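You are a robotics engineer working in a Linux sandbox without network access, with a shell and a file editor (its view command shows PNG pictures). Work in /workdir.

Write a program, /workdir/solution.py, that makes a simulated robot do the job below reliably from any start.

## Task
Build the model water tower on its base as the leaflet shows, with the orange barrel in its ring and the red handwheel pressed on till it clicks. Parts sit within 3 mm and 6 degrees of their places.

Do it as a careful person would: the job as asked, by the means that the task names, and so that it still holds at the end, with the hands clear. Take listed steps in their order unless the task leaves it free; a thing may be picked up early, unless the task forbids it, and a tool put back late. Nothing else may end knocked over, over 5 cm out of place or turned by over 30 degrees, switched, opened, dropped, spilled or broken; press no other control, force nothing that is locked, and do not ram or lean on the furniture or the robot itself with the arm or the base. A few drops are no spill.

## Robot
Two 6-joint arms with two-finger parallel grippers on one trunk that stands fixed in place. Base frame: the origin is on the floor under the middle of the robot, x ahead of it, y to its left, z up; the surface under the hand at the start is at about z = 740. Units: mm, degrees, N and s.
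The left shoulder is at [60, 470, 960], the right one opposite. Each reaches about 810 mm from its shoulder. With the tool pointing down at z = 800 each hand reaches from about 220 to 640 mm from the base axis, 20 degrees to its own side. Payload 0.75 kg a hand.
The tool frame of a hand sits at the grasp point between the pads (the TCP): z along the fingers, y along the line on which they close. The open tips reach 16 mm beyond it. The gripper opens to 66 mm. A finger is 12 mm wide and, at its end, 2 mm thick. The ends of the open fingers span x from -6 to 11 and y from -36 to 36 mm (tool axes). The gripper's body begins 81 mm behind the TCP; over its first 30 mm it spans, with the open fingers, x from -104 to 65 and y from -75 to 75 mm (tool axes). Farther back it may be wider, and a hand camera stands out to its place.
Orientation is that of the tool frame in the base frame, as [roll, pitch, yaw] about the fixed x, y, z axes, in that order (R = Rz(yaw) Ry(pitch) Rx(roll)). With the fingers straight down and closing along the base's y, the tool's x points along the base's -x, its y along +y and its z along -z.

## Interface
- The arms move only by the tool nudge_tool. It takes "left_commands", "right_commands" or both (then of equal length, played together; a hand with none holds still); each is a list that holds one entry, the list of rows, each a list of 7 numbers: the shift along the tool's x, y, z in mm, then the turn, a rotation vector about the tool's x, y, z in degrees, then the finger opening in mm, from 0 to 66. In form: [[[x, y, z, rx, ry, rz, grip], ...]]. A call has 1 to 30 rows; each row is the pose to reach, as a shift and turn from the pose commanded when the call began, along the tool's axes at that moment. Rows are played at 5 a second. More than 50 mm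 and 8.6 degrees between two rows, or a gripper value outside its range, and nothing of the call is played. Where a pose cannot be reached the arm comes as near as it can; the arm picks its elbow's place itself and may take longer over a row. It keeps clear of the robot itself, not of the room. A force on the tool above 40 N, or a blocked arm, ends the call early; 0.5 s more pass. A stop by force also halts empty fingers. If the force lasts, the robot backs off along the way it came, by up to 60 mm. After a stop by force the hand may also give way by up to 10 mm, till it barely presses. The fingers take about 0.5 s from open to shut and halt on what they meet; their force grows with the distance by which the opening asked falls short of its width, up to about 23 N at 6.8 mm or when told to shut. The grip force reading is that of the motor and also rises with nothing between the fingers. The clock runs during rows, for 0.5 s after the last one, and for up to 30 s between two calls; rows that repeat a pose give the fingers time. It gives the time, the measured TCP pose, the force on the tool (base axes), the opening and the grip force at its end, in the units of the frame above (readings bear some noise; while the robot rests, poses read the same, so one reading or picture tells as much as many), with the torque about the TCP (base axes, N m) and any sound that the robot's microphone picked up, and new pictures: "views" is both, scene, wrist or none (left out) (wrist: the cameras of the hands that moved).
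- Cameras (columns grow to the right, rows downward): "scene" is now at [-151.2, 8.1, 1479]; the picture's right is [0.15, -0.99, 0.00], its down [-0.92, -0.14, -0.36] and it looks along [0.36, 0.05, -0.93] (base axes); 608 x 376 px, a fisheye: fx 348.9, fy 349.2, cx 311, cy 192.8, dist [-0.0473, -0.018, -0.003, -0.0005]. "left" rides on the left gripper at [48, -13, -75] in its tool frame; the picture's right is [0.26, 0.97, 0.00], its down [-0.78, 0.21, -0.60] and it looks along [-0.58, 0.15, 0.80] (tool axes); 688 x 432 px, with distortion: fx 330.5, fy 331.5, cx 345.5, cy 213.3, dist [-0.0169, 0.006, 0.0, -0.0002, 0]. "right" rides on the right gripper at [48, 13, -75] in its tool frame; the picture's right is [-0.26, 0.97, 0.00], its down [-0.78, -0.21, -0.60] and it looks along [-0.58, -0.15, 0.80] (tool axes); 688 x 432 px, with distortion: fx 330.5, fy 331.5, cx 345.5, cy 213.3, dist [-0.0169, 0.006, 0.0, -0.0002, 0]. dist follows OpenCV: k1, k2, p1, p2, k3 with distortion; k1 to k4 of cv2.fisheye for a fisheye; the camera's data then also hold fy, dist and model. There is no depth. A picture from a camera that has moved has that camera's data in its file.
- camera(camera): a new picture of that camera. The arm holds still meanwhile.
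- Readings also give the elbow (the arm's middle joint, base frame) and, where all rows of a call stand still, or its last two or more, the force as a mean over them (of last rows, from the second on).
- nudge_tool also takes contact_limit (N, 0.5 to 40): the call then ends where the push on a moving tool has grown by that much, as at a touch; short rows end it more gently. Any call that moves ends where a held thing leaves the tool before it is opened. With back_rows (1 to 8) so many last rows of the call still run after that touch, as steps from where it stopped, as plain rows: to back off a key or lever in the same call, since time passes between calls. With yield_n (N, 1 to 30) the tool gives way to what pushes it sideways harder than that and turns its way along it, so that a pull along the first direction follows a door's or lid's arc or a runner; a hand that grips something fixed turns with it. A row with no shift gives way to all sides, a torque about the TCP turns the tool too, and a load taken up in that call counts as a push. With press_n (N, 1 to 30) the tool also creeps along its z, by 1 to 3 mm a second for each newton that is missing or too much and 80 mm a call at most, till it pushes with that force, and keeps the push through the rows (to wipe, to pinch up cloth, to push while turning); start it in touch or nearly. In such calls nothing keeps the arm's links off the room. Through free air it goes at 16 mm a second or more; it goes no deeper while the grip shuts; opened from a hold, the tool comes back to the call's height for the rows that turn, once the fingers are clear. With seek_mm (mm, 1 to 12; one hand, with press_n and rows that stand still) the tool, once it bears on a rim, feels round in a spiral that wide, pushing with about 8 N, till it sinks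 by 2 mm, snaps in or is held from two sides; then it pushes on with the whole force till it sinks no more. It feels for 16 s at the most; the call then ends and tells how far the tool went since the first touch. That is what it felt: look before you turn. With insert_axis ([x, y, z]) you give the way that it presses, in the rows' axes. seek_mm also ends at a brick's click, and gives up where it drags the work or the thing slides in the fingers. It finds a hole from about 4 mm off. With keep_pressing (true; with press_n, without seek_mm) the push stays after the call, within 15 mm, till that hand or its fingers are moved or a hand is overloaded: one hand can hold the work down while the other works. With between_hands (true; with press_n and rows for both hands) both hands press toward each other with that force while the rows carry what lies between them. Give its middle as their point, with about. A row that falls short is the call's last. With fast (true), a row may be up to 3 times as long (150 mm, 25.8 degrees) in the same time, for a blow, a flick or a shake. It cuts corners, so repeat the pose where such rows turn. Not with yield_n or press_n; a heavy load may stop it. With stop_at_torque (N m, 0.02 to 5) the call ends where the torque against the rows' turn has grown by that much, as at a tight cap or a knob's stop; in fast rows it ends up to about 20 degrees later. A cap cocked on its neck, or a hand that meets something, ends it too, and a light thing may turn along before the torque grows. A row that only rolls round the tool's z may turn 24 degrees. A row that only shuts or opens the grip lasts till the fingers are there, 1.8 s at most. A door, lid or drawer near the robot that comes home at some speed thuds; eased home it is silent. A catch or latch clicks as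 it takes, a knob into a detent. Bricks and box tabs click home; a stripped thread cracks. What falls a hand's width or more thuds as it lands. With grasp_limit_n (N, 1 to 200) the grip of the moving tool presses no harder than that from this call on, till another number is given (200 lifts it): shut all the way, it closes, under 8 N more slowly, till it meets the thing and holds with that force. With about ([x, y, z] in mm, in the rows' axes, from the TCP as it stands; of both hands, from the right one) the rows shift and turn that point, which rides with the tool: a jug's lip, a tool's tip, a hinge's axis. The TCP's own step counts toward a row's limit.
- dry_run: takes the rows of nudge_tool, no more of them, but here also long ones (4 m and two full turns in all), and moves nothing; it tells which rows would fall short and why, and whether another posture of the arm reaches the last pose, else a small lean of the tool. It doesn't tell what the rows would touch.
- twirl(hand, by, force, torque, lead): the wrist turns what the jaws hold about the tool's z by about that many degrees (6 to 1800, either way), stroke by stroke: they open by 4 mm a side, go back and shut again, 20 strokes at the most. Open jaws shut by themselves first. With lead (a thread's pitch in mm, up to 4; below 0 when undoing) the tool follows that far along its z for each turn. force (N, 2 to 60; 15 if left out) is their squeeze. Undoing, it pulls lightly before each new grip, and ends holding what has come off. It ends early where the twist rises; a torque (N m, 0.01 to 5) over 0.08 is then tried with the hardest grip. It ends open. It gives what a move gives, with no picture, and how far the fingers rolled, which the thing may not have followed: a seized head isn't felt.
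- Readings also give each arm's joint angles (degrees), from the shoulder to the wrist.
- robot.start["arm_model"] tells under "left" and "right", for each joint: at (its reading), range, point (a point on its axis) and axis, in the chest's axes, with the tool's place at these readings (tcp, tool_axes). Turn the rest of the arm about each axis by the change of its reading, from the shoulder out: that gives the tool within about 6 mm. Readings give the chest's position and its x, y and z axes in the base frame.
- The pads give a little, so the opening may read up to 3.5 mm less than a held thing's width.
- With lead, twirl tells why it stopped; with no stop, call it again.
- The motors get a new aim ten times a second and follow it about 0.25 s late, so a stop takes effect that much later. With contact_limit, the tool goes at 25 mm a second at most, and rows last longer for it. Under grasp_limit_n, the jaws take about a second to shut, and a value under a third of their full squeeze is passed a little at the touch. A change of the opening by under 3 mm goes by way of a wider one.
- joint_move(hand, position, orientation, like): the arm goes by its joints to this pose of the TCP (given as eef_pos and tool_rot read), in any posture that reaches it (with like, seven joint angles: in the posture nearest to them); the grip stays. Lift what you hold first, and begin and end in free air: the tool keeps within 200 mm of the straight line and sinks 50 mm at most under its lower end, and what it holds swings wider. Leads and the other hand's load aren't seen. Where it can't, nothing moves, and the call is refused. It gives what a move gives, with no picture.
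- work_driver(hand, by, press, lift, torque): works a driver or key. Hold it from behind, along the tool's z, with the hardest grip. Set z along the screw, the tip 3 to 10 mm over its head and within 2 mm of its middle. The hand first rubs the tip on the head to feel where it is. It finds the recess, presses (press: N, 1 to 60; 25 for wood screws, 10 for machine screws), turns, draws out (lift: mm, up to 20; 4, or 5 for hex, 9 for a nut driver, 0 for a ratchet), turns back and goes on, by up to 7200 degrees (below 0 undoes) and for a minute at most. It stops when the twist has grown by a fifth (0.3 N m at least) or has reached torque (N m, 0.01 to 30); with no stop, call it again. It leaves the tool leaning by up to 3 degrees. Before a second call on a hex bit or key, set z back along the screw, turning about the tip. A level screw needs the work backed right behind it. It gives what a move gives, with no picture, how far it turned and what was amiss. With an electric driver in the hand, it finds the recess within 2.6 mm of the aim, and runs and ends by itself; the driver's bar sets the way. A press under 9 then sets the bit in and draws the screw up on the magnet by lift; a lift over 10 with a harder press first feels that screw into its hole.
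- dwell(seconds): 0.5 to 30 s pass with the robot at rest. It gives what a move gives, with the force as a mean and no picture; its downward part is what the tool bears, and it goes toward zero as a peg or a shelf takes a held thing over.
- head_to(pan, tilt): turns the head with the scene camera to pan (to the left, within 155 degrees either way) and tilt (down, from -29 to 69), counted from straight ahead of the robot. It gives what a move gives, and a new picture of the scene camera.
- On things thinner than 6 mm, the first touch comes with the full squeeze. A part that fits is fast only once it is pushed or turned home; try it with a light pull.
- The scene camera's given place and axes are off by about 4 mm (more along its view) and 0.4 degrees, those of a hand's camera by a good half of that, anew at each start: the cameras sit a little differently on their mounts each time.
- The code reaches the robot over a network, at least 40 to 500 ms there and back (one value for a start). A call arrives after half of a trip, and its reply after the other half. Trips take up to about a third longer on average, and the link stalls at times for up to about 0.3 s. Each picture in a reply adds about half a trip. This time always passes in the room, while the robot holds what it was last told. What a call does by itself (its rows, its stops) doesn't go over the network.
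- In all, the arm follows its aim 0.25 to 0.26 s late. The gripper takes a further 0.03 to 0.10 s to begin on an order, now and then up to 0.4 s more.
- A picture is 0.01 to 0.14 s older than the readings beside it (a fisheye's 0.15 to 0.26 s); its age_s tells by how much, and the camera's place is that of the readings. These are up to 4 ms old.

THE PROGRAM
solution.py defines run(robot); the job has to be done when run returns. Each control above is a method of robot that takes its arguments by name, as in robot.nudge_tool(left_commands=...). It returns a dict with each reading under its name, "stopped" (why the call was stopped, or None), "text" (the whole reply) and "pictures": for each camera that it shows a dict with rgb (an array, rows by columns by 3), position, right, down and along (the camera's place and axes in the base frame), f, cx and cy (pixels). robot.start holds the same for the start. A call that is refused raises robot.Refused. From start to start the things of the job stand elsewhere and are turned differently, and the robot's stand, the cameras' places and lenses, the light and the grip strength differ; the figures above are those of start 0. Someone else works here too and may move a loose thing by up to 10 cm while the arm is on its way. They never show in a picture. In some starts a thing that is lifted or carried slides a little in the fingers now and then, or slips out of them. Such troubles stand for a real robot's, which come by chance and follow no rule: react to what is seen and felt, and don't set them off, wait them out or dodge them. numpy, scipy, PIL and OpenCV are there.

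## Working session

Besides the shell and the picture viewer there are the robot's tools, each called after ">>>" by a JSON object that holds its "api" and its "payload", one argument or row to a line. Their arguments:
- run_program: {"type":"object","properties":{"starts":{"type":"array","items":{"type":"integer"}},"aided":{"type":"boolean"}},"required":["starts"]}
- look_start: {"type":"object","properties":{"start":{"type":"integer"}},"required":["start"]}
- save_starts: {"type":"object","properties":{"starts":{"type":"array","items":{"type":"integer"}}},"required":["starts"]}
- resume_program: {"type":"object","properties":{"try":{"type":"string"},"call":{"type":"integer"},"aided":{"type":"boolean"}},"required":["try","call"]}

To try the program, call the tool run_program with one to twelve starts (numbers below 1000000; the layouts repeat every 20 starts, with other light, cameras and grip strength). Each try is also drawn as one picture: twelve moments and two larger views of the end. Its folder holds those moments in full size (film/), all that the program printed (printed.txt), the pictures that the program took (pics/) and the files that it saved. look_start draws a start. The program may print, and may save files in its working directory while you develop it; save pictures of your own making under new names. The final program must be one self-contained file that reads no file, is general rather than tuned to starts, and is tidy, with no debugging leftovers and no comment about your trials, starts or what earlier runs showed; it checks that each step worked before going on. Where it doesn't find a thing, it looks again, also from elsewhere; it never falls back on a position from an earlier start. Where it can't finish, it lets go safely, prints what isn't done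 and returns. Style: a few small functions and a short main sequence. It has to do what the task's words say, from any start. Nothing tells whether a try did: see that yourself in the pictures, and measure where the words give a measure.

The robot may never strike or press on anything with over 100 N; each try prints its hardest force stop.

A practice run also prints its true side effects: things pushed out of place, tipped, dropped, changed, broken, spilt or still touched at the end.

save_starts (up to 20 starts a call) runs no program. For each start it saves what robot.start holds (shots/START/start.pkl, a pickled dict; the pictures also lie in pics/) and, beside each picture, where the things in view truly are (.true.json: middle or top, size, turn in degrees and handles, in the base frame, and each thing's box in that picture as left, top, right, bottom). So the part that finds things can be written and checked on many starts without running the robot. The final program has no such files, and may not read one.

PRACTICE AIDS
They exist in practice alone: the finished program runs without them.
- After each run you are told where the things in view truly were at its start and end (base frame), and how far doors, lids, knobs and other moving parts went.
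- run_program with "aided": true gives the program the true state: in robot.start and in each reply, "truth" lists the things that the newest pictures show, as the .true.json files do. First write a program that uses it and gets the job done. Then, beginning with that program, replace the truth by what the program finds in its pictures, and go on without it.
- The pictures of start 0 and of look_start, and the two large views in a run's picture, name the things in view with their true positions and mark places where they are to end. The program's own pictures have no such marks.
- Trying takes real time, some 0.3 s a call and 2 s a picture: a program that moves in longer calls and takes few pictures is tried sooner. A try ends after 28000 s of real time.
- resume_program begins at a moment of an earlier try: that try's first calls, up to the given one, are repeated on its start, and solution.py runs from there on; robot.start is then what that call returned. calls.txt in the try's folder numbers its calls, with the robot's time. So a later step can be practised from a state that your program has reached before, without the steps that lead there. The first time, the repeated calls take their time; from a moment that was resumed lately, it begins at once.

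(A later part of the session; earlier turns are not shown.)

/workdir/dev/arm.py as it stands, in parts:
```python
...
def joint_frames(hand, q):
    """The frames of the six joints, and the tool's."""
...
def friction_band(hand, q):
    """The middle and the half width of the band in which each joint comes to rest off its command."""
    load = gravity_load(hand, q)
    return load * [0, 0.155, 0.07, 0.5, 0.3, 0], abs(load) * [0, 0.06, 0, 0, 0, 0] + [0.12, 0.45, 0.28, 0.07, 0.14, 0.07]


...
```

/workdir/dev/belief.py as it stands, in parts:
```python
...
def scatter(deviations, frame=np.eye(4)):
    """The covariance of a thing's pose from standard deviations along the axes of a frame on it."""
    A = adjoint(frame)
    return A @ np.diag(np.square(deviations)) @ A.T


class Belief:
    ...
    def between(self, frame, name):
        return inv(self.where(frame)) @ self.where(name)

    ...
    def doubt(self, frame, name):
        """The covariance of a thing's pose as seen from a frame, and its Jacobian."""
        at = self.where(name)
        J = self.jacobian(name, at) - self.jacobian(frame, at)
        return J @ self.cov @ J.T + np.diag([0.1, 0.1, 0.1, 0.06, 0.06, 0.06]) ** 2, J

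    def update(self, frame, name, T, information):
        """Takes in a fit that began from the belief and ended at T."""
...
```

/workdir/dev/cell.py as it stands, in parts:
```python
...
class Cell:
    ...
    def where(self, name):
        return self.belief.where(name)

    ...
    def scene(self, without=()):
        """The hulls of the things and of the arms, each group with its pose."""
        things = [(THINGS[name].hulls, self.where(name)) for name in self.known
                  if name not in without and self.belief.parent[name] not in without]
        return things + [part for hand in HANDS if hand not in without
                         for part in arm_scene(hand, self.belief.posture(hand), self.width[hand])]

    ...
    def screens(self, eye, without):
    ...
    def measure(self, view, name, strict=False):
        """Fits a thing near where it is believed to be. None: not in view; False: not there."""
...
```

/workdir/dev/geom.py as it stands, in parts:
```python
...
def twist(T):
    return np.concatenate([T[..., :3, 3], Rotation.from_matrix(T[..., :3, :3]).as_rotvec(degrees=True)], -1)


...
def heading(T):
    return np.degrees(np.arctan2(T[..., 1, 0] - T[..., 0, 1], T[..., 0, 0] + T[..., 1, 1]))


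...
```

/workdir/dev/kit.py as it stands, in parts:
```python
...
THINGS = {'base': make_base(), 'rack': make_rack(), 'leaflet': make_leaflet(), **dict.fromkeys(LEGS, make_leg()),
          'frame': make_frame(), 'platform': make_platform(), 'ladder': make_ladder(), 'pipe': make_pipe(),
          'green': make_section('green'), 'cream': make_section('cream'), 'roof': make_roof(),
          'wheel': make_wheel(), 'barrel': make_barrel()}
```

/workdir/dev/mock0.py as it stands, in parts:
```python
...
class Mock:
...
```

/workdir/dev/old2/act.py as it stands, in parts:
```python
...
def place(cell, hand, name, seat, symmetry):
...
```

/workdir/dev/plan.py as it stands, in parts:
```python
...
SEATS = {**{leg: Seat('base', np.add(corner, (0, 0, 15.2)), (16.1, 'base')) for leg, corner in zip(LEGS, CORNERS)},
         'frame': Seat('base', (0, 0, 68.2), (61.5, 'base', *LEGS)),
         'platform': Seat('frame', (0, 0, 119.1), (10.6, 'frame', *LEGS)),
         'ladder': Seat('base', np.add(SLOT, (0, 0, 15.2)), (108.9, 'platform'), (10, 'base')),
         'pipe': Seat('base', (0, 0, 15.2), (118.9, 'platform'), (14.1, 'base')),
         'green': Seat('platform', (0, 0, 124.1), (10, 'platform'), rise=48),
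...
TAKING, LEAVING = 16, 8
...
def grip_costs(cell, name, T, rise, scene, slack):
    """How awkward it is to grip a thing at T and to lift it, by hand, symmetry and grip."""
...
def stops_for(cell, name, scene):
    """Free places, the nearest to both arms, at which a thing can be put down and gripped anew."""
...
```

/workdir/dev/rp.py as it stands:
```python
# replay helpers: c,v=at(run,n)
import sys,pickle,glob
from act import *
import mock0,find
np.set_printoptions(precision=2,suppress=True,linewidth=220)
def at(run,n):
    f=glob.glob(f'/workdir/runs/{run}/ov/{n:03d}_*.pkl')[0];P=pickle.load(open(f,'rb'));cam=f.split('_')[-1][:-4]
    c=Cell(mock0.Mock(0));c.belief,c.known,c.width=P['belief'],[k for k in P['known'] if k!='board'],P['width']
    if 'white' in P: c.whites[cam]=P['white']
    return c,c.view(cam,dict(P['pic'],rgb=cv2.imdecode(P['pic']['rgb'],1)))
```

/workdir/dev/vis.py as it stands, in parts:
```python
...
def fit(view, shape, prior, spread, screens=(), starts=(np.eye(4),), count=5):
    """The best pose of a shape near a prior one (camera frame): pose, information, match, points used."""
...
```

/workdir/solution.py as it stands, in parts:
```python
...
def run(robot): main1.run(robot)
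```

View /workdir/runs/020_start5/film.png

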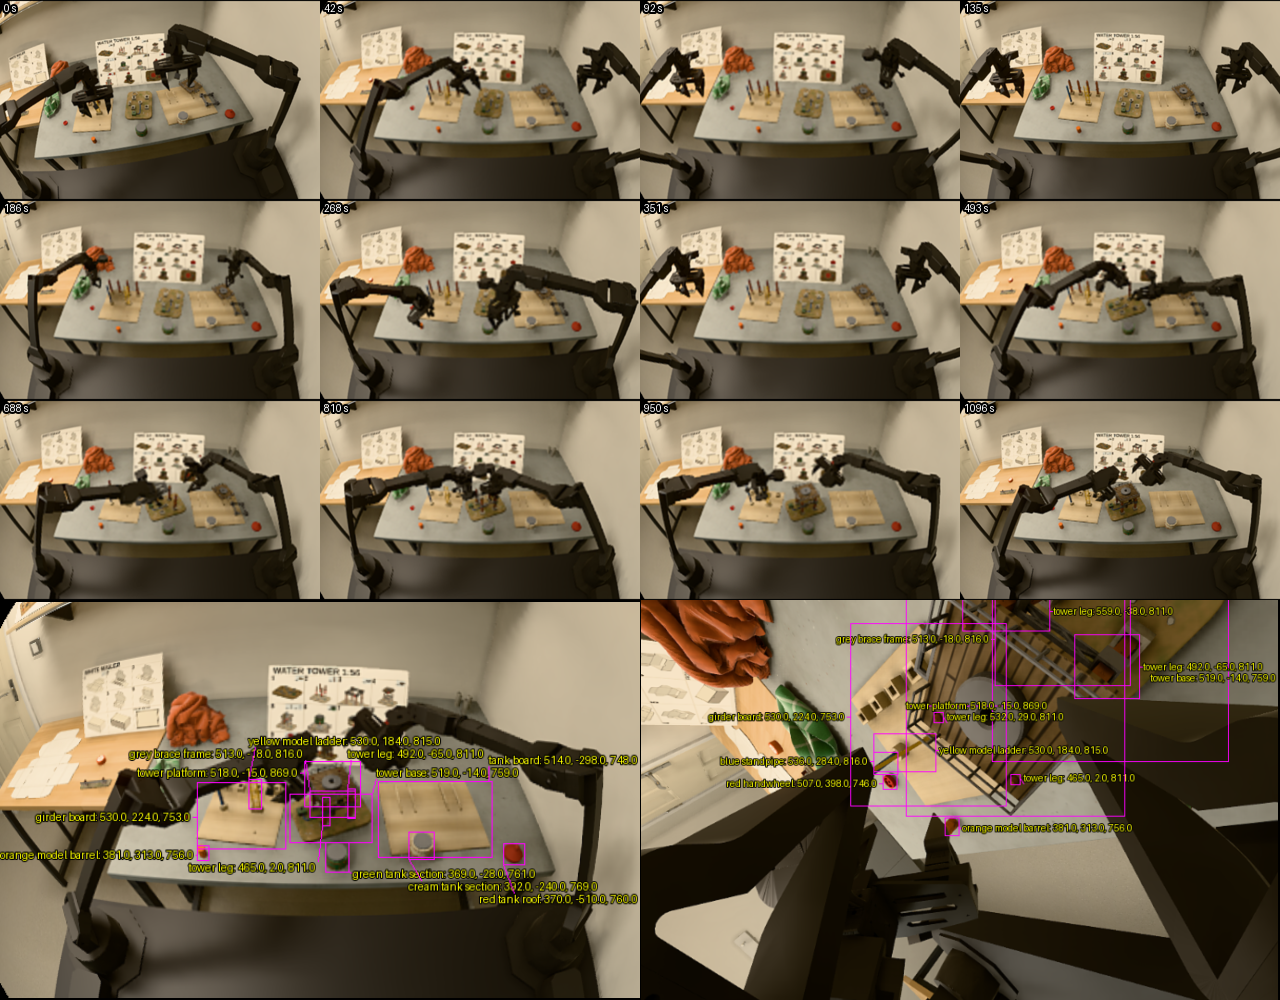

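```bash
cd /workdir/runs/020_start5; sed -n '136,257p' log.txt | grep -v travel | cut -c1-200; echo; sed -n '150,222p' ../020_start9/log.txt | grep -v travel | cut -c1-200
```

```text
 294.1 #94  position_base
 294.1 #94   transfer base 0.0
 294.1 #94    plan base right lean 30 w21 from [542.1 -56.5 739.8] 169 tilt 0 to seat [520.1 -20.5 739.8] -106 0.1s
 294.1 #94    pick right base [ 21 0] 30
 308.8 #96     see 096_right base True m0.73 n450 d[-0.4  0.9 -0.2  0.2 -0.  -0.1] sd[1.6 1.6 0.7 0.2 0.2 1.3] 
 311.3 #97     grip right 37 -> 37.0
 312.7 #98     slide right by [  9.4  -0.3 -17. ] miss [-0.7  1.3  1.4] [ 0.2 -0.1  0.1] F[-5.4 -5.4  1.2] w37.0
 312.7 #99     see 099_right base True m0.73 n450 d[0.1 0.  0.1 0.1 0.1 0.1] sd[0.3 0.3 0.3 0.2 0.2 0.1] 
 314.6 #100     slide right by [  9.1  -0.6 -16. ] miss [-1.3 -1.5  0.6] [-0.1  0.2 -0.2] F[-5.1 -6.5  1. ] w37.0
 314.6 #101     see 101_right base True m0.77 n450 d[-0.  -0.1  0.1  0.1  0.   0. ] sd[0.2 0.2 0.3 0.1 0.1 0.1] 
 316.5 #102     slide right by [  8.8   2.2 -13.5] miss [-0.1  0.5  1.2] [-0.  -0.1  0. ] F[-5.5 -6.   2.6] w37.0
 318.1 #103     grip right 0 -> 20.8
 319.9 #104     slide right by [ 0.  0. 30.] miss [ -4.3  -3.9 -28.6] [-1.   1.7 -0.6] F[ 8.8  9.1 -9. ] w20.8
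 319.9 #105     see 105_right base True m0.83 n423 d[-0.7 -0.5  0.  -1.3  1.6  0.1] sd[1.5 0.8 1.  1.3 2.4 1.2] 
 319.9 #105    put_down right base
 319.9 #105     carry right base
 323.8 #106       restart right
 324.8 #107       !! Trouble the right arm was stopped: stopped in row 6 (right hand): the arm was blocked; the commanded pose is now the measured one
 324.8 #107    put_down right base
 324.8 #107     carry right base
 326.2 #109     see 109_right base True m0.82 n425 d[-0.8  0.2 -0.4  0.5  1.9  0.1] sd[1.1 0.6 0.7 0.9 1.7 0.8] 
 328.2 #110     slide right by [ 5.   3.4 10.7] miss [-1.6 -3.3 -5.9] [-0.7  0.5 -0.1] F[-2.9 -1.5 -9.2] w20.8
 329.4 #111     slide right by [1.6 3.3 5.9] miss [-0.8 -0.8 -3.1] [ 0.   0.4 -0.2] F[-1.3 -2.8 -9.6] w20.8
 330.4 #112     slide right by [0.8 0.8 3.1] miss [-0.6  0.  -1.7] [-0.1  0.3  0. ] F[-1.5 -1.6 -8.6] w20.8
 331.4 #113     slide right by [ 0.6 -0.   1.7] miss [-1.1  0.2 -2.8] [-0.1  0.2  0.1] F[ 3.4  3.4 -8.2] w20.8
 331.4 #113     sink right base 3
 333.4 #114      slide right by [  1.1  -0.2 -16. ] miss [-3.9 -2.1 -4.8] [-0.6  0.7  0.1] F[-7.1 -8.5 -3. ] w20.8
 335.1 #115     slide right by [ 3.9  2.1 -2.4] miss [-2.7 -1.4  2.2] [-0.4  0.5  0.1] F[-7.5 -7.9  3. ] w20.8
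 335.1 #115     let_go right
 335.1 #115      relax right
 337.5 #117      grip right 31 -> 30.8
 339.8 #118      slide right by [-21.8  -1.3  45. ] miss [1.4 1.7 0.3] [ 0.4 -0.3 -0.2] F[ 4.8  3.8 -2.9] w30.8
 339.8 #118   find base
 339.8 #118    confirm base
 344.5 #120     grip right 66 -> 65.8
 344.5 #121     sight 121_right base 0.42[0.75, 0.56, 1.0]@[538, -57, 740] 0.42[0.75, 0.56, 1.0]@[538, -57, 740] 0.42[0.75, 0.56, 1.0]@[538, -57, 740] 1.1s
 354.9 #124     see 124_left base True m0.71 n450 d[ 1.5  1.3 -1.   0.1 -0.  -0.4] sd[1.  1.  0.9 0.3 0.3 0.2] 
 354.9 #124     -> True
 354.9 #124   transfer base 0.5
 354.9 #124    plan base right lean 30 w21 from [537.9 -58.1 739.8] 170 tilt 0 to seat [515.9 -22.1 739.8] -105 0.1s
 354.9 #124    pick right base [ 21 0] 30
 370.6 #127     see 127_right base True m0.79 n450 d[-0.6  0.5  0.2 -0.1  0.   0. ] sd[1.6 1.6 0.6 0.2 0.2 1.3] 
 372.9 #128     grip right 37 -> 36.8
 374.4 #129     slide right by [ 10.3  -4.1 -18.6] miss [ 0.3 -0.3  1.1] [ 0.1  0.1 -0.2] F[-6.4 -6.3  2.7] w36.8
 374.4 #130     see 130_right base True m0.81 n450 d[-0.1  0.1 -0.8  0.   0.   0. ] sd[0.3 0.3 0.3 0.1 0.1 0.1] 
 376.3 #131     slide right by [  8.2  -1.3 -16.4] miss [-0.4 -0.9  1.1] [-0.   0.1 -0.1] F[-6.3 -6.1  1.6] w36.8
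 376.3 #132     see 132_right base True m0.78 n450 d[ 0.3  0.3  0.2  0.   0.  -0.1] sd[0.2 0.2 0.2 0.1 0.1 0.1] 
 378.0 #133     slide right by [  7.5  -0.6 -14. ] miss [-1.8  0.7  0. ] [ 0.  -0.2  0.1] F[-6.3 -6.9  1. ] w36.8
 379.0 #134     slide right by [ 1.8 -0.7 -0. ] miss [-0.  -0.1  0.7] [ 0.  -0.   0.2] F[-7.  -7.1  1.7] w36.8
 380.6 #135     grip right 0 -> 19.9
 382.6 #136     slide right by [ 0.  0. 30.] miss [ -4.2  -5.5 -28.7] [-1.2  1.7 -0.7] F[ 7.3  8.  -8.9] w20.0
 382.6 #137     see 137_right base True m0.74 n366 d[-0.5 -0.7 -1.2 -1.4  1.4 -0. ] sd[1.5 0.7 1.  1.2 2.5 1.2] 
 382.6 #137    put_down right base
 382.6 #137     carry right base
 388.2 #139     see 139_right base False m0.21 n374 d[-0.   0.1 -1.7  0.8  1.3  0.8] sd[1.1 0.5 0.7 0.8 1.8 0.8] 
 388.2 #139     see 139_right base False m0.21 n378 d[-0.8  0.3 -2.1  0.9  1.8  1.6] sd[4.8 2.2 3.1 3.7 7.7 3.7] 
 388.2 #139     !! Trouble the base is not seen in the hand
 388.2 #139    put_down right base
 388.2 #139     carry right base
 393.8 #141     see 141_right base False m0.19 n399 d[ 2.9  0.9 -3.5  1.8 -7.1  0.5] sd[5.  2.2 3.2 3.8 7.9 3.8] 
 393.8 #141     see 141_right base False m0.19 n399 d[ 2.9  0.9 -3.5  1.9 -7.1  0.3] sd[ 6.8  3.1  4.4  5.2 10.9  5.2] 
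 393.8 #141     !! Trouble the base is not seen in the hand
 393.8 #141    let_go right
 393.8 #141     relax right
 397.0 #143     grip right 30 -> 30.4
 399.1 #144     slide right by [-22.4   6.1  44.3] miss [2.4 1.2 3.8] [ 0.5 -0.7 -0.1] F[ 6.7  7.2 -1.9] w30.4
 399.1 #144    !! Trouble the base is not seen in the hand
 399.1 #144   find base
 399.1 #144    confirm base
 403.4 #146     grip right 66 -> 66.0
 403.4 #147     sight 147_right base 0.40[0.7, 0.57, 1.0]@[529, -62, 744] 0.40[0.69, 0.57, 1.0]@[529, -62, 744] 0.24[0.53, 0.45, 1.0]@[529, -62, 744] 1.1s
 408.4 #149     see 149_right base True m0.73 n450 d[ 0.6 -0.4  1.1  0.1 -0.  -0. ] sd[0.7 0.6 0.6 0.3 0.2 0.2] 
 408.4 #149     -> True
 408.4 #149   transfer base 1.0
 408.4 #149    plan base right lean 30 w21 from [528.8 -61.1 743.6] 125 tilt 1 to seat [506.8 -25.1 743.6] 112 0.1s
 408.4 #149    pick right base [ 21 0] 30
 416.5 #151     see 151_right base True m0.75 n450 d[-0.5  1.1  0.1  0.4  0.3  0. ] sd[1.6 1.6 0.6 0.2 0.2 1.3] 
 418.8 #152     grip right 37 -> 37.0
 420.0 #153     slide right by [  5.7   6.  -12.2] miss [-0.7 -0.6  2.9] [-0.  -0.4 -0.1] F[-5.5 -4.8  1.3] w37.0
 420.0 #154     see 154_right base True m0.71 n450 d[-0.1  0.4 -0.4  0.1  0.1 -0. ] sd[0.3 0.3 0.3 0.1 0.1 0.1] 
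 421.9 #155     slide right by [  6.    6.5 -18.1] miss [-1.   0.9  1.1] [0.2 0.1 0. ] F[-6.2 -5.   1.7] w37.0
 421.9 #156     see 156_right base True m0.73 n450 d[ 0.   0.2 -0.2  0.   0.   0. ] sd[0.3 0.3 0.2 0.1 0.1 0.1] 
 423.8 #157     slide right by [  5.7   4.3 -14.4] miss [ 0.6 -0.1  0.4] [-0.1 -0.1 -0.1] F[-5.5 -5.2  1.5] w37.0
 425.4 #158     grip right 0 -> 20.2
 427.5 #159     slide right by [ 0.  0. 30.] miss [ -6.3  -4.6 -28.4] [-1.9  1.9  0.4] F[ 3.8  4.2 -9. ] w19.9
 427.5 #160     see 160_right base True m0.74 n450 d[ 0.3 -0.7 -0.7 -2.2 -0.7 -2.4] sd[0.8 1.5 1.  2.4 1.3 1.2] 
 427.5 #160    put_down right base
 427.5 #160     carry right base
 429.8 #162     see 162_right base True m0.74 n450 d[ 0.   0.2 -0.1  0.3 -0.1 -0.3] sd[0.6 1.1 0.7 1.7 1.  0.8] 
 431.7 #163     slide right by [4.9 4.4 5.2] miss [-2.4 -1.1 -2.6] [-0.3  0.5 -0. ] F[-1.3 -1.2 -7.9] w19.9
 432.8 #164     slide right by [2.4 1.1 2.6] miss [-0.6 -0.5 -1.4] [-0.2 -0.   0. ] F[ 0.8  0.9 -7.6] w19.9
 432.8 #164     sink right base 3
 434.8 #165      slide right by [  0.6   0.5 -16. ] miss [-0.7 -3.5 -6.5] [-0.6  0.7 -0.4] F[-4.8 -4.5 -4. ] w19.9
 436.6 #166     slide right by [ 0.7  3.5 -2.2] miss [ 0.3 -1.8 -0.6] [-0.1  0.3 -0.5] F[-4.9 -3.6 -2.3] w19.9
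 436.6 #166     let_go right
 436.6 #166      relax right
 439.2 #168      grip right 30 -> 29.9
 441.5 #169      slide right by [-18.3 -13.6  44.5] miss [-0.7  1.4 -1.1] [ 0.1 -0.1  0.2] F[ 3.4  4.2 -2.5] w29.9
 441.5 #169   find base
 441.5 #169    confirm base
 446.0 #171     grip right 66 -> 65.9
 446.0 #172     sight 172_right base 0.44[0.73, 0.6, 1.0]@[507, -26, 739] 0.44[0.73, 0.6, 1.0]@[507, -26, 739] 0.44[0.72, 0.6, 1.0]@[507, -26, 739] 1.1s
 455.4 #175     see 175_left base True m0.71 n450 d[-1.  -0.1  0.2  0.   0.3  0. ] sd[0.8 0.9 0.7 0.3 0.3 0.2] 
 455.4 #175     -> True
 455.4 #175  CHECKPOINT base 175

 291.2 #111  position_base
 291.2 #111   transfer base 0.0
 291.2 #111    plan base right lean 30 w21 from [503.6 -22.4 740. ] -71 tilt 0 to seat [481.6  13.6 740. ] -84 0.1s
 291.2 #111    pick right base [ 21 0] 30
 308.5 #113     see 113_right base True m0.68 n450 d[-0.6 -0.2  0.4  0.  -0.2 -0.1] sd[1.7 1.6 0.7 0.2 0.2 1.3] 
 310.8 #114     grip right 37 -> 37.1
 312.4 #115     slide right by [  4.9   8.5 -16.1] miss [-0.4 -0.4  0.3] [0.  0.2 0.3] F[-4.8 -4.7  1.7] w37.1
 312.4 #116     see 116_right base True m0.65 n450 d[-0.   0.2  0.   0.   0.  -0. ] sd[0.3 0.3 0.3 0.1 0.1 0.1] 
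 314.3 #117     slide right by [  4.3   8.1 -15. ] miss [-1.2 -0.5  0.3] [-0.  -0.2 -0.2] F[-4.4 -4.5  1.8] w37.1
 314.3 #118     see 118_right base True m0.66 n450 d[-0.1 -0.1  0.2  0.  -0.  -0. ] sd[0.3 0.3 0.2 0.1 0.1 0.1] 
 315.9 #119     slide right by [  4.5   7.3 -13.1] miss [ 0.8 -1.2  0.9] [ 0.1 -0.  -0.1] F[-6.2 -5.8  1.8] w37.1
 316.9 #120     slide right by [-0.8  1.2 -0.9] miss [0.2 0.3 0.3] [ 0.1 -0.  -0.1] F[-6.3 -5.4  1.7] w37.1
 318.5 #121     grip right 0 -> 20.5
 320.3 #122     slide right by [ 0.  0. 30.] miss [ -6.1  -4.7 -30. ] [-2.   1.4  0.8] F[ 8.2  6.6 -9.7] w20.4
 320.3 #123     see 123_right base True m0.62 n450 d[-0.8  0.9 -0.   2.   1.5 -1.2] sd[1.2 1.2 1.  2.  2.  1.2] 
 320.3 #123    put_down right base
 320.3 #123     carry right base
 322.5 #125     see 125_right base False m0.14 n450 d[-0.5 -0.2 -0.  -1.1  0.5 -1.1] sd[0.8 0.8 0.7 1.4 1.4 0.8] 
 322.5 #125     see 125_right base False m0.15 n450 d[-0.3  1.6  2.7  1.1 -0.2 -3.4] sd[3.7 3.6 3.1 6.  6.1 3.7] 
 322.5 #125     !! Trouble the base is not seen in the hand
 322.5 #125    put_down right base
 322.5 #125     carry right base
 324.9 #127     see 127_right base False m0.15 n450 d[-1.1  1.8  1.5  0.9  1.2 -3. ] sd[3.8 3.7 3.2 6.1 6.3 3.8] 
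 324.9 #127     see 127_right base False m0.15 n450 d[-1.1  1.8  1.6  1.   1.2 -3. ] sd[5.2 5.1 4.4 8.4 8.7 5.2] 
 324.9 #127     !! Trouble the base is not seen in the hand
 324.9 #127    let_go right
 324.9 #127     relax right
 328.0 #129     grip right 30 -> 29.8
 330.2 #130     slide right by [ -9.3 -20.2  44.8] miss [1.7 2.  4.2] [ 0.7 -0.6 -0. ] F[ 5.9  4.4 -2. ] w29.8
 330.2 #130    !! Trouble the base is not seen in the hand
 330.2 #130   find base
 330.2 #130    confirm base
 334.2 #132     grip right 66 -> 65.8
 334.2 #133     sight 133_right base 0.41[0.64, 0.64, 1.0]@[502, -24, 740] 0.40[0.61, 0.65, 1.0]@[501, -24, 741] 0.20[0.42, 0.49, 1.0]@[502, -24, 740] 1.0s
 343.2 #136     see 136_left base True m0.75 n450 d[-0.5  0.9 -0.3  0.1  0.2  0. ] sd[0.9 0.9 0.8 0.3 0.3 0.2] 
 343.2 #136     -> True
 343.2 #136   transfer base 0.5
 343.2 #136    plan base right lean 30 w21 from [502.1 -23.2 739.7] -78 tilt 0 to seat [480.1  12.8 739.7] -78 0.1s
 343.2 #136    pick right base [ 21 0] 30
 367.2 #139     see 139_right base True m0.67 n450 d[ 0.6 -0.2  0.9  0.1 -0.2  0. ] sd[1.6 1.6 0.6 0.3 0.2 1.3] 
 369.5 #140     grip right 37 -> 36.8
 370.9 #141     slide right by [  3.    7.9 -15.4] miss [-0.6 -1.   0.1] [0.2 0.1 0. ] F[-6.  -5.   1.8] w36.8
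 370.9 #142     see 142_right base True m0.69 n450 d[-0.3  0.1 -0.2  0.1 -0.  -0.1] sd[0.3 0.3 0.3 0.2 0.2 0.1] 
 372.7 #143     slide right by [  3.2   9.3 -15. ] miss [-0.2 -0.4 -0.3] [0.1 0.  0.1] F[-4.8 -3.7  1.4] w36.8
 372.7 #144     see 144_right base True m0.70 n450 d[ 0.4  0.2 -0.2  0.1  0.  -0.1] sd[0.3 0.3 0.3 0.2 0.1 0.1] 
 374.4 #145     slide right by [  2.8   7.2 -12.9] miss [-0.4 -0.1  1. ] [0.2 0.1 0.3] F[-5.  -3.8  2.3] w36.8
 375.9 #146     grip right 0 -> 20.3
 378.0 #147     slide right by [ 0.  0. 30.] miss [ -6.7  -4.9 -29.8] [-2.   1.7  0.6] F[  5.    3.9 -11.4] w20.0
 378.0 #148     see 148_right base True m0.69 n450 d[-0.6  0.9  0.1  2.4  1.9  3.6] sd[1.4 1.  1.  1.6 2.2 1.2] 
 378.0 #148    put_down right base
 378.0 #148     carry right base
 380.2 #150     see 150_right base True m0.71 n450 d[-0.5  0.1 -0.1  0.2  1.3  1.3] sd[1.  0.7 0.7 1.2 1.5 0.8] 
 381.8 #151     slide right by [ 3.4  3.  -0.3] miss [-2.1 -3.1 -7.7] [-0.6  0.8  0.2] F[-7.1 -6.  -5.3] w19.9
 383.0 #152     slide right by [2.1 3.1 7.7] miss [-1.5 -1.6 -7.4] [-0.7  0.3 -0.1] F[-0.4 -0.7 -8.6] w19.9
 384.2 #153     slide right by [1.5 1.6 7.4] miss [-1.  -1.  -6.4] [-0.4  0.1  0.1] F[ 2.6  3.8 -8.9] w19.9
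 385.4 #154     slide right by [1.  1.  6.4] miss [-1.2 -1.3 -6.3] [-0.6  0.3  0. ] F[ 3.   3.1 -9.6] w19.9
 385.4 #154     sink right base 3
 387.4 #155      slide right by [  1.2   1.3 -16.1] miss [-0.3 -2.5 -0.4] [-0.6  0.3 -0.1] F[-2.7 -1.4 -1.2] w19.9
 388.6 #156     slide right by [ 0.3  2.5 -3.2] miss [ 0.1 -1.4  2.7] [-0.1  0.2  0.2] F[-1.2 -0.5 -1.2] w19.9
 388.6 #156     let_go right
 388.6 #156      relax right
 391.1 #158      grip right 30 -> 29.9
 393.3 #159      slide right by [ -8.1 -20.4  44.9] miss [2.1 2.3 4.8] [ 0.7 -0.5 -0.5] F[ 5.1  5.5 -2.3] w29.9
 393.3 #159   find base
```

```bash
cd /workdir/dev; python ov.py 020_start9 2 640 395f 399f 403f 404f; grep -h -A9 "pick left ladder" ../runs/0{14,18,19,20}*/log.txt | grep -A1 "grip left 0" | cut -c1-150; grep -h -A14 -E "pick (left|right) (leg|pipe|ladder)" ../runs/0{19,20}*/log.txt | grep -A1 -E "grip (left|right) 0" | grep slide | sed 's/.*miss//' | cut -c1-80 | head -50
```

```text
 459.9 #316    set_grip left 0
--
--
 648.8 #359     grip left 0 -> 2.9
 650.7 #360     slide left by [ 0.  0. 30.] miss [-0.9 -1.4 -2.9] [-0.   0.3 -0. ] F[ 0.6  0.  -2.8] w1.3
--
 568.2 #325     grip left 0 -> 1.5
 569.8 #326     slide left by [ 0.  0. 30.] miss [-0.3 -0.3 -2.1] [0.  0.2 0.1] F[-0.2  0.4 -1.9] w1.5
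--
 636.6 #378     grip left 0 -> 1.4
 641.7 #379     slide left by [  0.    0.  128.9] miss [ 0.3  1.6 -0.6] [0.  0.1 0. ] F[-5.7  8.  -3.9] w1.4
--
 747.4 #337     grip left 0 -> 2.9
--
--
 711.6 #368     grip left 0 -> 2.8
 713.3 #369     slide left by [ 0.  0. 30.] miss [-1.3 -0.4 -2.2] [0.2 0.3 0.1] F[-0.4 -0.2 -3.3] w2.7
--
 704.9 #355     grip left 0 -> 20.7
--
--
 803.0 #397     grip left 0 -> 20.8
 [-0.3  0.2 -2.7] [-0.   0.4  0.2] F[-0.4  0.9 -2.4] w8.7
 [-0.6 -0.6 -2.4] [-0.   0.3 -0.3] F[ 1.8  0.4 -2.4] w8.7
 [-1.1  0.1 -4.5] [ 0.3  0.3 -0.1] F[ 1.   0.3 -2. ] w8.9
 [-0.1 -0.6 -3.6] [ 0.   0.3 -0.1] F[ 0.5 -0.6 -2.4] w8.7
 [-0.9 -1.4 -2.9] [-0.   0.3 -0. ] F[ 0.6  0.  -2.8] w1.3
 [-0.1  0.2 -2.1] [ 0.1  0.1 -0.2] F[ 0.1 -0.8 -2.5] w8.8
 [-1.1  0.  -1.3] [-0.   0.2 -0. ] F[-0.4  0.1 -3.6] w8.8
 [-0.8  0.3 -2.7] [ 0.2  0.2 -0.1] F[ 0.7 -0.1 -2.7] w8.8
 [-1.1 -0.2 -1.9] [-0.1  0.3 -0.2] F[ 0.9  0.3 -3. ] w8.8
 [-0.3 -0.3 -2.1] [0.  0.2 0.1] F[-0.2  0.4 -1.9] w1.5
 [ 0.3  1.6 -0.6] [0.  0.1 0. ] F[-5.7  8.  -3.9] w1.4
 [-1.5 -0.2 -4.5] [ 0.1  0.4 -0.1] F[ 0.3 -0.3 -3.8] w8.7
 [-1.9  0.7 -3.6] [ 0.2  0.1 -0.2] F[-0.9  1.1 -2.5] w9.0
 [-0.8 -0.5 -1.6] [-0.   0.1 -0.1] F[-0.3 -0.8 -3.9] w9.0
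 [-1.2  0.2 -2.2] [-0.1  0.1 -0. ] F[-0.7  0.4 -2.9] w9.0
 [-0.1 -0.6 -0.2] [-0.2 -0.1 -0.1] F[ 0.7  0.1 -2.3] w9.0
 [-1.5 -0.1 -0.7] [ 0.   0.4 -0.3] F[-1.1  0.7 -2.3] w2.9
 [-1.7 -0.2 -1.9] [-0.1  0.2 -0.4] F[-1.4  0.2 -3.6] w8.8
 [-0.6  0.9 -3. ] [0.2 0.1 0.2] F[ 0.2  0.4 -1.9] w8.8
 [-0.4  1.3 -1.3] [0.1 0.  0. ] F[-0.4  0.  -2.8] w8.8
 [-0.5  1.2 -1.9] [ 0.2 -0.1  0. ] F[-0.7  0.5 -3.3] w8.8
 [-0.7 -0.4 -2. ] [0.  0.3 0.1] F[ 0.2 -0.3 -3.7] w8.8
 [-1.3 -0.4 -2.2] [0.2 0.3 0.1] F[-0.4 -0.2 -3.3] w2.7
 [-1.4 -0.5 -1.8] [0.1 0.2 0. ] F[-0.1 -0.2 -3.2] w8.5
 [-0.4 -0.5 -3.9] [0.3 0.2 0. ] F[ 0.4  0.2 -2.5] w8.7
 [-0.3  0.6 -1.6] [ 0.1  0.  -0.2] F[ 1.3 -1.3 -3.2] w8.7
 [-0.9 -0.2 -3.2] [ 0.1  0.2 -0.1] F[ 0.9  0.8 -3.1] w8.7
 [-1.1 -0.2 -2.5] [ 0.1  0.3 -0.1] F[ 0.3 -0.7 -3.2] w8.7
 [ 0.  -0.1 -2.5] [-0.   0.2  0. ] F[ 0.   0.  -3.3] w20.7
 [-1.  -0.1 -2.8] [0.1 0.5 0. ] F[ 0.  -0.3 -3.6] w8.6
 [-2.7  1.3 -9.5] [0.1 1.2 0. ] F[-1.8 -0.5 -3.2] w8.8
 [-1.2 -0.  -1.8] [-0.2  0.1  0.2] F[ 4.3  8.8 -1.9] w8.8
 [-0.8 -0.2 -4.6] [ 0.1  0.3 -0. ] F[-1.7  0.3 -3.1] w8.8
 [ 0.7 -0.4 -2.1] [-0.1  0.1  0.2] F[ 1.9  5.8 -3.4] w8.8
 [-1.2 -0.4 -4.6] [-0.1  0.3 -0.1] F[-1.6  0.  -4.1] w8.8
 [ 0.2 -0.2 -2. ] [0.  0.2 0.2] F[ 2.   0.2 -3.3] w8.8
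 [-0.6 -0.8 -7.7] [-0.2  0.4  0.1] F[-1.3  0.6 -2.8] w9.0
 [-0.7 -1.1 -5.8] [ 0.   0.5 -0.1] F[-1.4  0.3 -3.3] w9.0
 [-1.3  1.  -7.3] [0.5 0.5 0.2] F[ 0.4  0.  -2.7] w9.0
 [-0.2 -0.2 -7.3] [0.2 0.5 0. ] F[-1.1  0.8 -3.7] w9.0
 [-1.4 -0.2 -5.7] [ 0.3  0.6 -0. ] F[-0.7  0.2 -2.6] w8.8
 [-1.8  0.1 -5.1] [0.4 0.3 0. ] F[-0.6  0.5 -3.8] w8.8
 [-1.2  0.3 -5.1] [ 0.2  0.6 -0.2] F[-0.7  0.8 -2.9] w8.8
 [-1.2 -0.3 -5.2] [0.1 0.4 0.1] F[-1.4  0.5 -2.9] w8.8
 [-1.7  1.  -7.9] [ 0.4  0.8 -0.2] F[ 0.3 -0.5 -5.7] w20.8
```

View /workdir/dev/v/a.png

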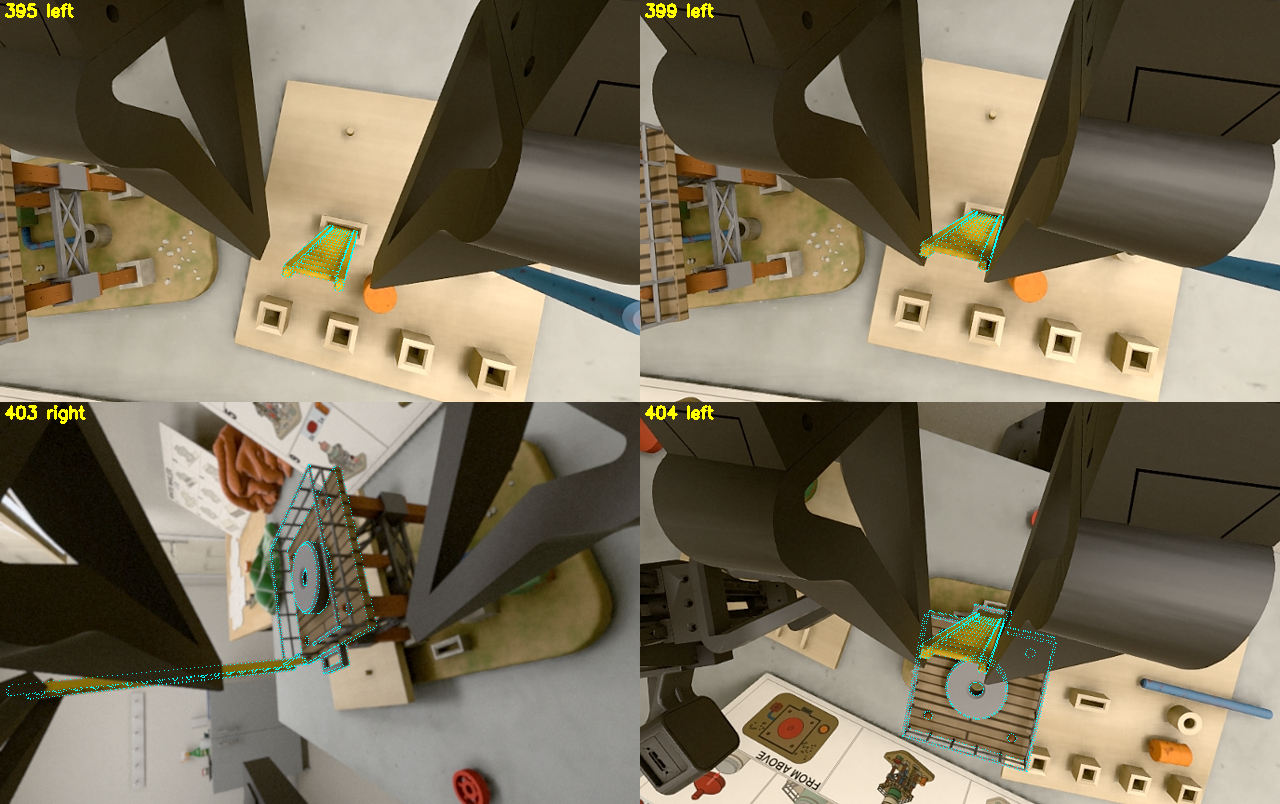

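```bash
cd /workdir/dev; cat > w2.py <<'E'
import pickle,glob
from rp import *
def load(run):
    J=[];f=open(f'/workdir/runs/{run}/joints.pkl','rb')
    while True:
        try: J.append(pickle.load(f))
        except EOFError: return J
if __name__=='__main__':
  for run in('020_start9','020_start5','020_start1'):
    for j in load(run):
        if 'base' in j['held']:
            q,c,h=j['q'],j['cs'][-1],j['hand'];m,w=friction_band(h,q);F=joint_frames(h,q);tip=F[6][:3,3]
            arm=np.array([np.cross(F[k][:3,ax],tip-F[k][:3,3])[2]*-1e-3 for k,(ax,_) in enumerate(LINKS)])
            print(run[4:],j['n'],j['stack'][-4][:7],'z',tip[2].round(1),'dq',(q-j['q0'])[[1,2,4]],'off',(q-c-m)[[1,2,3,4]],'half',w[[1,2]],'arm',arm[[1,2,3,4]],'F',j['W'][2])
c,v=at('020_start9',399)
import cell
prior=c.belief.between(v.eye,'rack');T,i,m,n=fit(v,THINGS['rack'].shape,prior,c.belief.doubt(v.eye,'rack')[0],c.screens(v.eye,['rack']));print(m,n,twist(inv(prior)@T))
T,i,m,n=fit(v,THINGS['rack'].shape,prior,scatter([5,5,10,4,4,2]),c.screens(v.eye,['rack']));print(m,n,twist(inv(prior)@T))
E
python w2.py
```

```text
start9 122 slide2 z 770.8 dq [-0.42  0.    2.77] off [ 3.74  0.56  0.05 -0.57] half [1.12 0.28] arm [ 0.61  0.34 -0.03  0.07] F -9.7
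start9 124 carry z 793.8 dq [ 0.02 -5.2   3.25] off [1.37 0.91 0.52 0.11] half [1.14 0.28] arm [ 0.63  0.36 -0.    0.08] F -8.1
start9 126 carry z 786.0 dq [-0.11  1.67  1.42] off [ 2.54  0.08 -0.61 -0.28] half [1.13 0.28] arm [ 0.62  0.35 -0.03  0.07] F -10.0
start9 147 slide2 z 768.3 dq [-0.47  0.03  2.8 ] off [ 3.72  0.56  0.24 -0.27] half [1.12 0.28] arm [ 0.6   0.33 -0.04  0.06] F -11.4
start9 149 carry z 792.4 dq [ 0.03 -5.53  3.49] off [ 1.    1.36  0.2  -0.2 ] half [1.13 0.28] arm [ 0.62  0.35 -0.03  0.07] F -8.9
start9 151 slide2 z 784.6 dq [ 1.31 -1.31  0.54] off [-0.73  1.28  0.52  0.02] half [1.14 0.28] arm [ 0.62  0.35 -0.03  0.07] F -5.3
start9 152 slide2 z 784.9 dq [ 0.11 -0.25 -0.25] off [ 1.97  0.94 -0.07  0.17] half [1.14 0.28] arm [ 0.62  0.35 -0.03  0.07] F -8.6
start9 153 slide2 z 785.9 dq [-0.07  0.03 -0.22] off [ 2.14  0.77 -0.35 -0.41] half [1.14 0.28] arm [ 0.62  0.35 -0.03  0.07] F -8.9
start9 154 slide2 z 786.0 dq [ 0.02 -0.11  0.3 ] off [ 2.24  0.57 -0.52 -0.27] half [1.14 0.28] arm [ 0.62  0.35 -0.03  0.07] F -9.6
start9 155 slide2 z 769.6 dq [ 1.65  0.14 -1.69] off [-0.76 -0.13 -0.64  0.73] half [1.14 0.28] arm [ 0.62  0.34 -0.03  0.07] F -1.2
start9 156 slide2 z 769.0 dq [ 0.11  0.04 -0.46] off [-0.88 -0.02 -0.06  0.6 ] half [1.14 0.28] arm [ 0.62  0.35 -0.03  0.07] F -1.2
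start5 104 slide2 z 775.2 dq [-0.34 -0.22  2.24] off [ 3.73  0.24  0.14 -0.6 ] half [1.15 0.28] arm [0.63 0.35 0.05 0.06] F -9.0
start5 107 carry z 786.0 dq [-0.38 -3.27  9.95] off [ -3.64   6.74 -49.65   0.84] half [1.15 0.28] arm [0.61 0.33 0.05 0.04] F -5.5
start5 108 carry z 788.0 dq [-0.05  0.86 -6.15] off [ 2.42 -0.05  0.82  0.34] half [1.15 0.28] arm [0.63 0.35 0.05 0.06] F -8.8
start5 110 slide2 z 793.2 dq [-0.19 -0.78  0.22] off [2.06 0.83 0.15 0.09] half [1.15 0.28] arm [0.63 0.35 0.05 0.06] F -9.2
start5 111 slide2 z 796.1 dq [-0.08 -0.38 -0.11] off [1.89 0.64 0.38 0.29] half [1.15 0.28] arm [0.64 0.36 0.05 0.07] F -9.6
start5 112 slide2 z 797.5 dq [ 0.01 -0.27  0.19] off [1.83 0.27 0.67 0.44] half [1.15 0.28] arm [0.64 0.36 0.05 0.07] F -8.6
start5 113 slide2 z 796.5 dq [-0.03  0.31 -0.33] off [ 1.76 -0.2   0.59  0.2 ] half [1.15 0.28] arm [0.64 0.36 0.05 0.07] F -8.2
start5 114 slide2 z 775.5 dq [ 1.67  0.79 -1.61] off [-0.88  0.5   0.42  0.26] half [1.15 0.28] arm [0.63 0.35 0.05 0.06] F -3.0
start5 115 slide2 z 775.3 dq [ 0.16 -0.21 -0.21] off [-1.44  0.32  0.64  0.71] half [1.15 0.28] arm [0.63 0.35 0.05 0.06] F 3.0
start5 136 slide2 z 776.6 dq [-0.27 -0.24  2.4 ] off [ 3.6   0.52  0.22 -0.52] half [1.17 0.28] arm [0.63 0.34 0.07 0.04] F -8.9
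start5 138 carry z 787.3 dq [ -5.16   9.06 -13.53] off [ 3.43 -0.21 -0.04  0.4 ] half [1.15 0.28] arm [ 0.64  0.36 -0.05  0.07] F -8.8
start5 140 carry z 796.9 dq [  4.72 -12.61  17.68] off [-0.6   0.99  0.83 -0.15] half [1.17 0.28] arm [0.63 0.34 0.07 0.04] F -5.5
start5 159 slide2 z 788.3 dq [-0.54 -0.21  3.4 ] off [ 3.67  0.3  -0.05 -0.07] half [1.12 0.28] arm [ 0.62  0.36 -0.01  0.1 ] F -9.0
start5 161 carry z 805.1 dq [ 0.65 -5.39  5.57] off [-0.68  1.05  0.21  0.22] half [1.13 0.28] arm [0.63 0.37 0.01 0.1 ] F -5.8
start5 163 slide2 z 807.9 dq [-0.03 -0.05 -1.2 ] off [1.43 0.97 0.34 0.62] half [1.13 0.28] arm [0.64 0.37 0.01 0.1 ] F -7.9
start5 164 slide2 z 809.2 dq [-0.01 -0.07 -0.39] off [ 1.35  0.89 -0.04  0.32] half [1.13 0.28] arm [0.64 0.37 0.01 0.1 ] F -7.6
start5 165 slide2 z 786.6 dq [ 2.23  0.06 -1.49] off [-0.54  0.61  0.01  0.55] half [1.13 0.28] arm [0.64 0.36 0.01 0.1 ] F -4.0
start5 166 slide2 z 783.9 dq [ 0.41 -0.03 -0.97] off [-1.04  0.6  -0.11  0.49] half [1.14 0.28] arm [0.64 0.37 0.01 0.1 ] F -2.3
start1 105 slide2 z 772.9 dq [-0.52  0.01  3.53] off [ 3.61  0.45 -0.03  0.13] half [1.14 0.28] arm [ 0.63  0.35 -0.01  0.09] F -11.2
start1 107 carry z 778.5 dq [-10.05  18.99   4.81] off [ 3.81 -0.44 -0.94  0.  ] half [1.07 0.28] arm [ 0.54  0.3  -0.05  0.03] F -11.2
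start1 109 slide2 z 798.5 dq [-0.23 -4.51  6.42] off [-0.67  0.87 -0.06 -0.19] half [1.08 0.28] arm [ 0.55  0.3  -0.06  0.02] F -5.1
start1 110 slide2 z 797.5 dq [ 0.65 -1.19  0.98] off [-0.35  0.12 -0.29  0.7 ] half [1.08 0.28] arm [ 0.55  0.3  -0.06  0.02] F -5.3
start1 111 slide2 z 795.2 dq [ 0.    0.54 -0.92] off [ 2.01 -0.35 -0.4   0.6 ] half [1.08 0.28] arm [ 0.55  0.3  -0.06  0.02] F -8.4
start1 112 slide2 z 794.0 dq [-0.05  0.35 -0.1 ] off [ 2.08  0.05 -0.33 -0.02] half [1.08 0.28] arm [ 0.55  0.3  -0.06  0.02] F -9.6
start1 113 slide2 z 776.6 dq [ 2.07 -0.03 -2.23] off [-0.58  0.56  0.05  0.15] half [1.08 0.28] arm [ 0.55  0.3  -0.06  0.02] F -3.9
start1 114 slide2 z 775.9 dq [ 0.19 -0.23 -0.08] off [-0.67  0.38 -0.25  0.46] half [1.08 0.28] arm [ 0.55  0.3  -0.06  0.02] F -1.5
0.17715284485431615 450 [-0.59 -0.9   0.12 -0.1   0.05 -0.05]
0.6951960531808788 450 [-8.36 -0.81 14.33 -7.41  0.47  0.43]
```

```bash
cd /workdir/dev
cat > w3.py <<'E'
from rp import *
import t2,json,time
def ck(run,tag):
    d=pickle.load(open(glob.glob(f'/workdir/runs/{run}/ck_*_{tag}.pkl')[0],'rb'));c=Cell(mock0.Mock(0));c.__dict__.update(d['state']);return c
if __name__=='__main__':
    c=ck('020_start5','platform');name='ladder';sc=c.scene([name,*HANDS])
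    a=grip_costs(c,name,c.where(name),30,sc,TAKING).min(1);b=grip_costs(c,name,SEATS[name].where(c),SEATS[name].rise,sc,LEAVING).min(1)
    G=THINGS[name].grips
    for h in(0,1):
        print('take',HANDS[h],[(G[i].width,LEANS[i%23],round(a[h,i],1)) for i in range(len(G)) if np.isfinite(a[h,i])])
        print('seat',HANDS[h],[(G[i].width,LEANS[i%23],round(b[h,i],1)) for i in range(len(G)) if np.isfinite(b[h,i])])
    st=stops_for(c,name,sc);print(len(st),[ (s.place[:2,3].round().tolist(),round(heading(s.place))) for s in st][:30])
    cv2.imwrite('v/a.png',cv2.resize(np.clip(c.bare*4,0,255).astype(np.uint8)[::-1,::-1],None,fx=3,fy=3))
E
python w3.py | sed 's/np.float64//g;s/np.int64//g;s/[()]//g'
```

```text
take left [22, -70, 2.3, 22, -60, 1.5, 22, -50, 1.0, 22, -40, 0.6, 22, -30, 0.4, 22, -20, 0.3, 22, -10, 0.4, 22, 0, 0.4, 22, 10, 0.2, 22, 20, 0.2, 22, 30, 0.4, 22, 40, 0.6, 22, 50, 0.9, 22, 60, 1.5, 22, 70, 2.4, 22, -70, 3.8, 22, -60, 3.0, 22, -50, 2.4, 22, -40, 2.1, 22, -30, 1.9, 22, -20, 1.8, 22, -10, 1.9, 22, 0, 1.9, 22, 10, 1.7, 22, 20, 1.7, 22, 30, 1.9, 22, 40, 2.1, 22, 50, 2.4, 22, 60, 3.0, 22, 70, 3.8, 4, -60, 5.4, 4, -50, 4.9, 4, -40, 4.6, 4, -30, 4.4, 4, -20, 4.2, 4, -10, 4.2, 4, 0, 4.2, 4, 10, 4.2, 4, 20, 4.2, 4, 30, 4.4, 4, 40, 5.0]
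seat left [4, 50, 6.7]
take right []
seat right [22, 40, 4.3, 22, -50, 4.2, 22, -40, 4.9, 22, 40, 5.3, 22, 50, 3.7]
166 [[355.0, 163.0], 0, [355.0, 29.0], 180, [383.0, 163.0], 0, [383.0, 29.0], 180, [355.0, 191.0], 0, [355.0, 57.0], 180, [383.0, 191.0], 0, [383.0, 57.0], 180, [327.0, 85.0], 180, [316.0, -128.0], 90, [325.0, -162.0], 120, [350.0, -187.0], 150, [450.0, -128.0], -90, [441.0, -94.0], -60, [416.0, -69.0], -30, [355.0, 219.0], 0, [321.0, 210.0], 30, [355.0, 85.0], 180, [389.0, 94.0], -150, [383.0, 219.0], 0, [383.0, 85.0], 180, [327.0, 113.0], 180, [355.0, 247.0], 0, [322.0, 121.0], 150, [355.0, 113.0], 180, [383.0, 247.0], 0, [383.0, 113.0], 180, [327.0, 275.0], 0, [327.0, 141.0], 180, [355.0, 275.0], 0]
```

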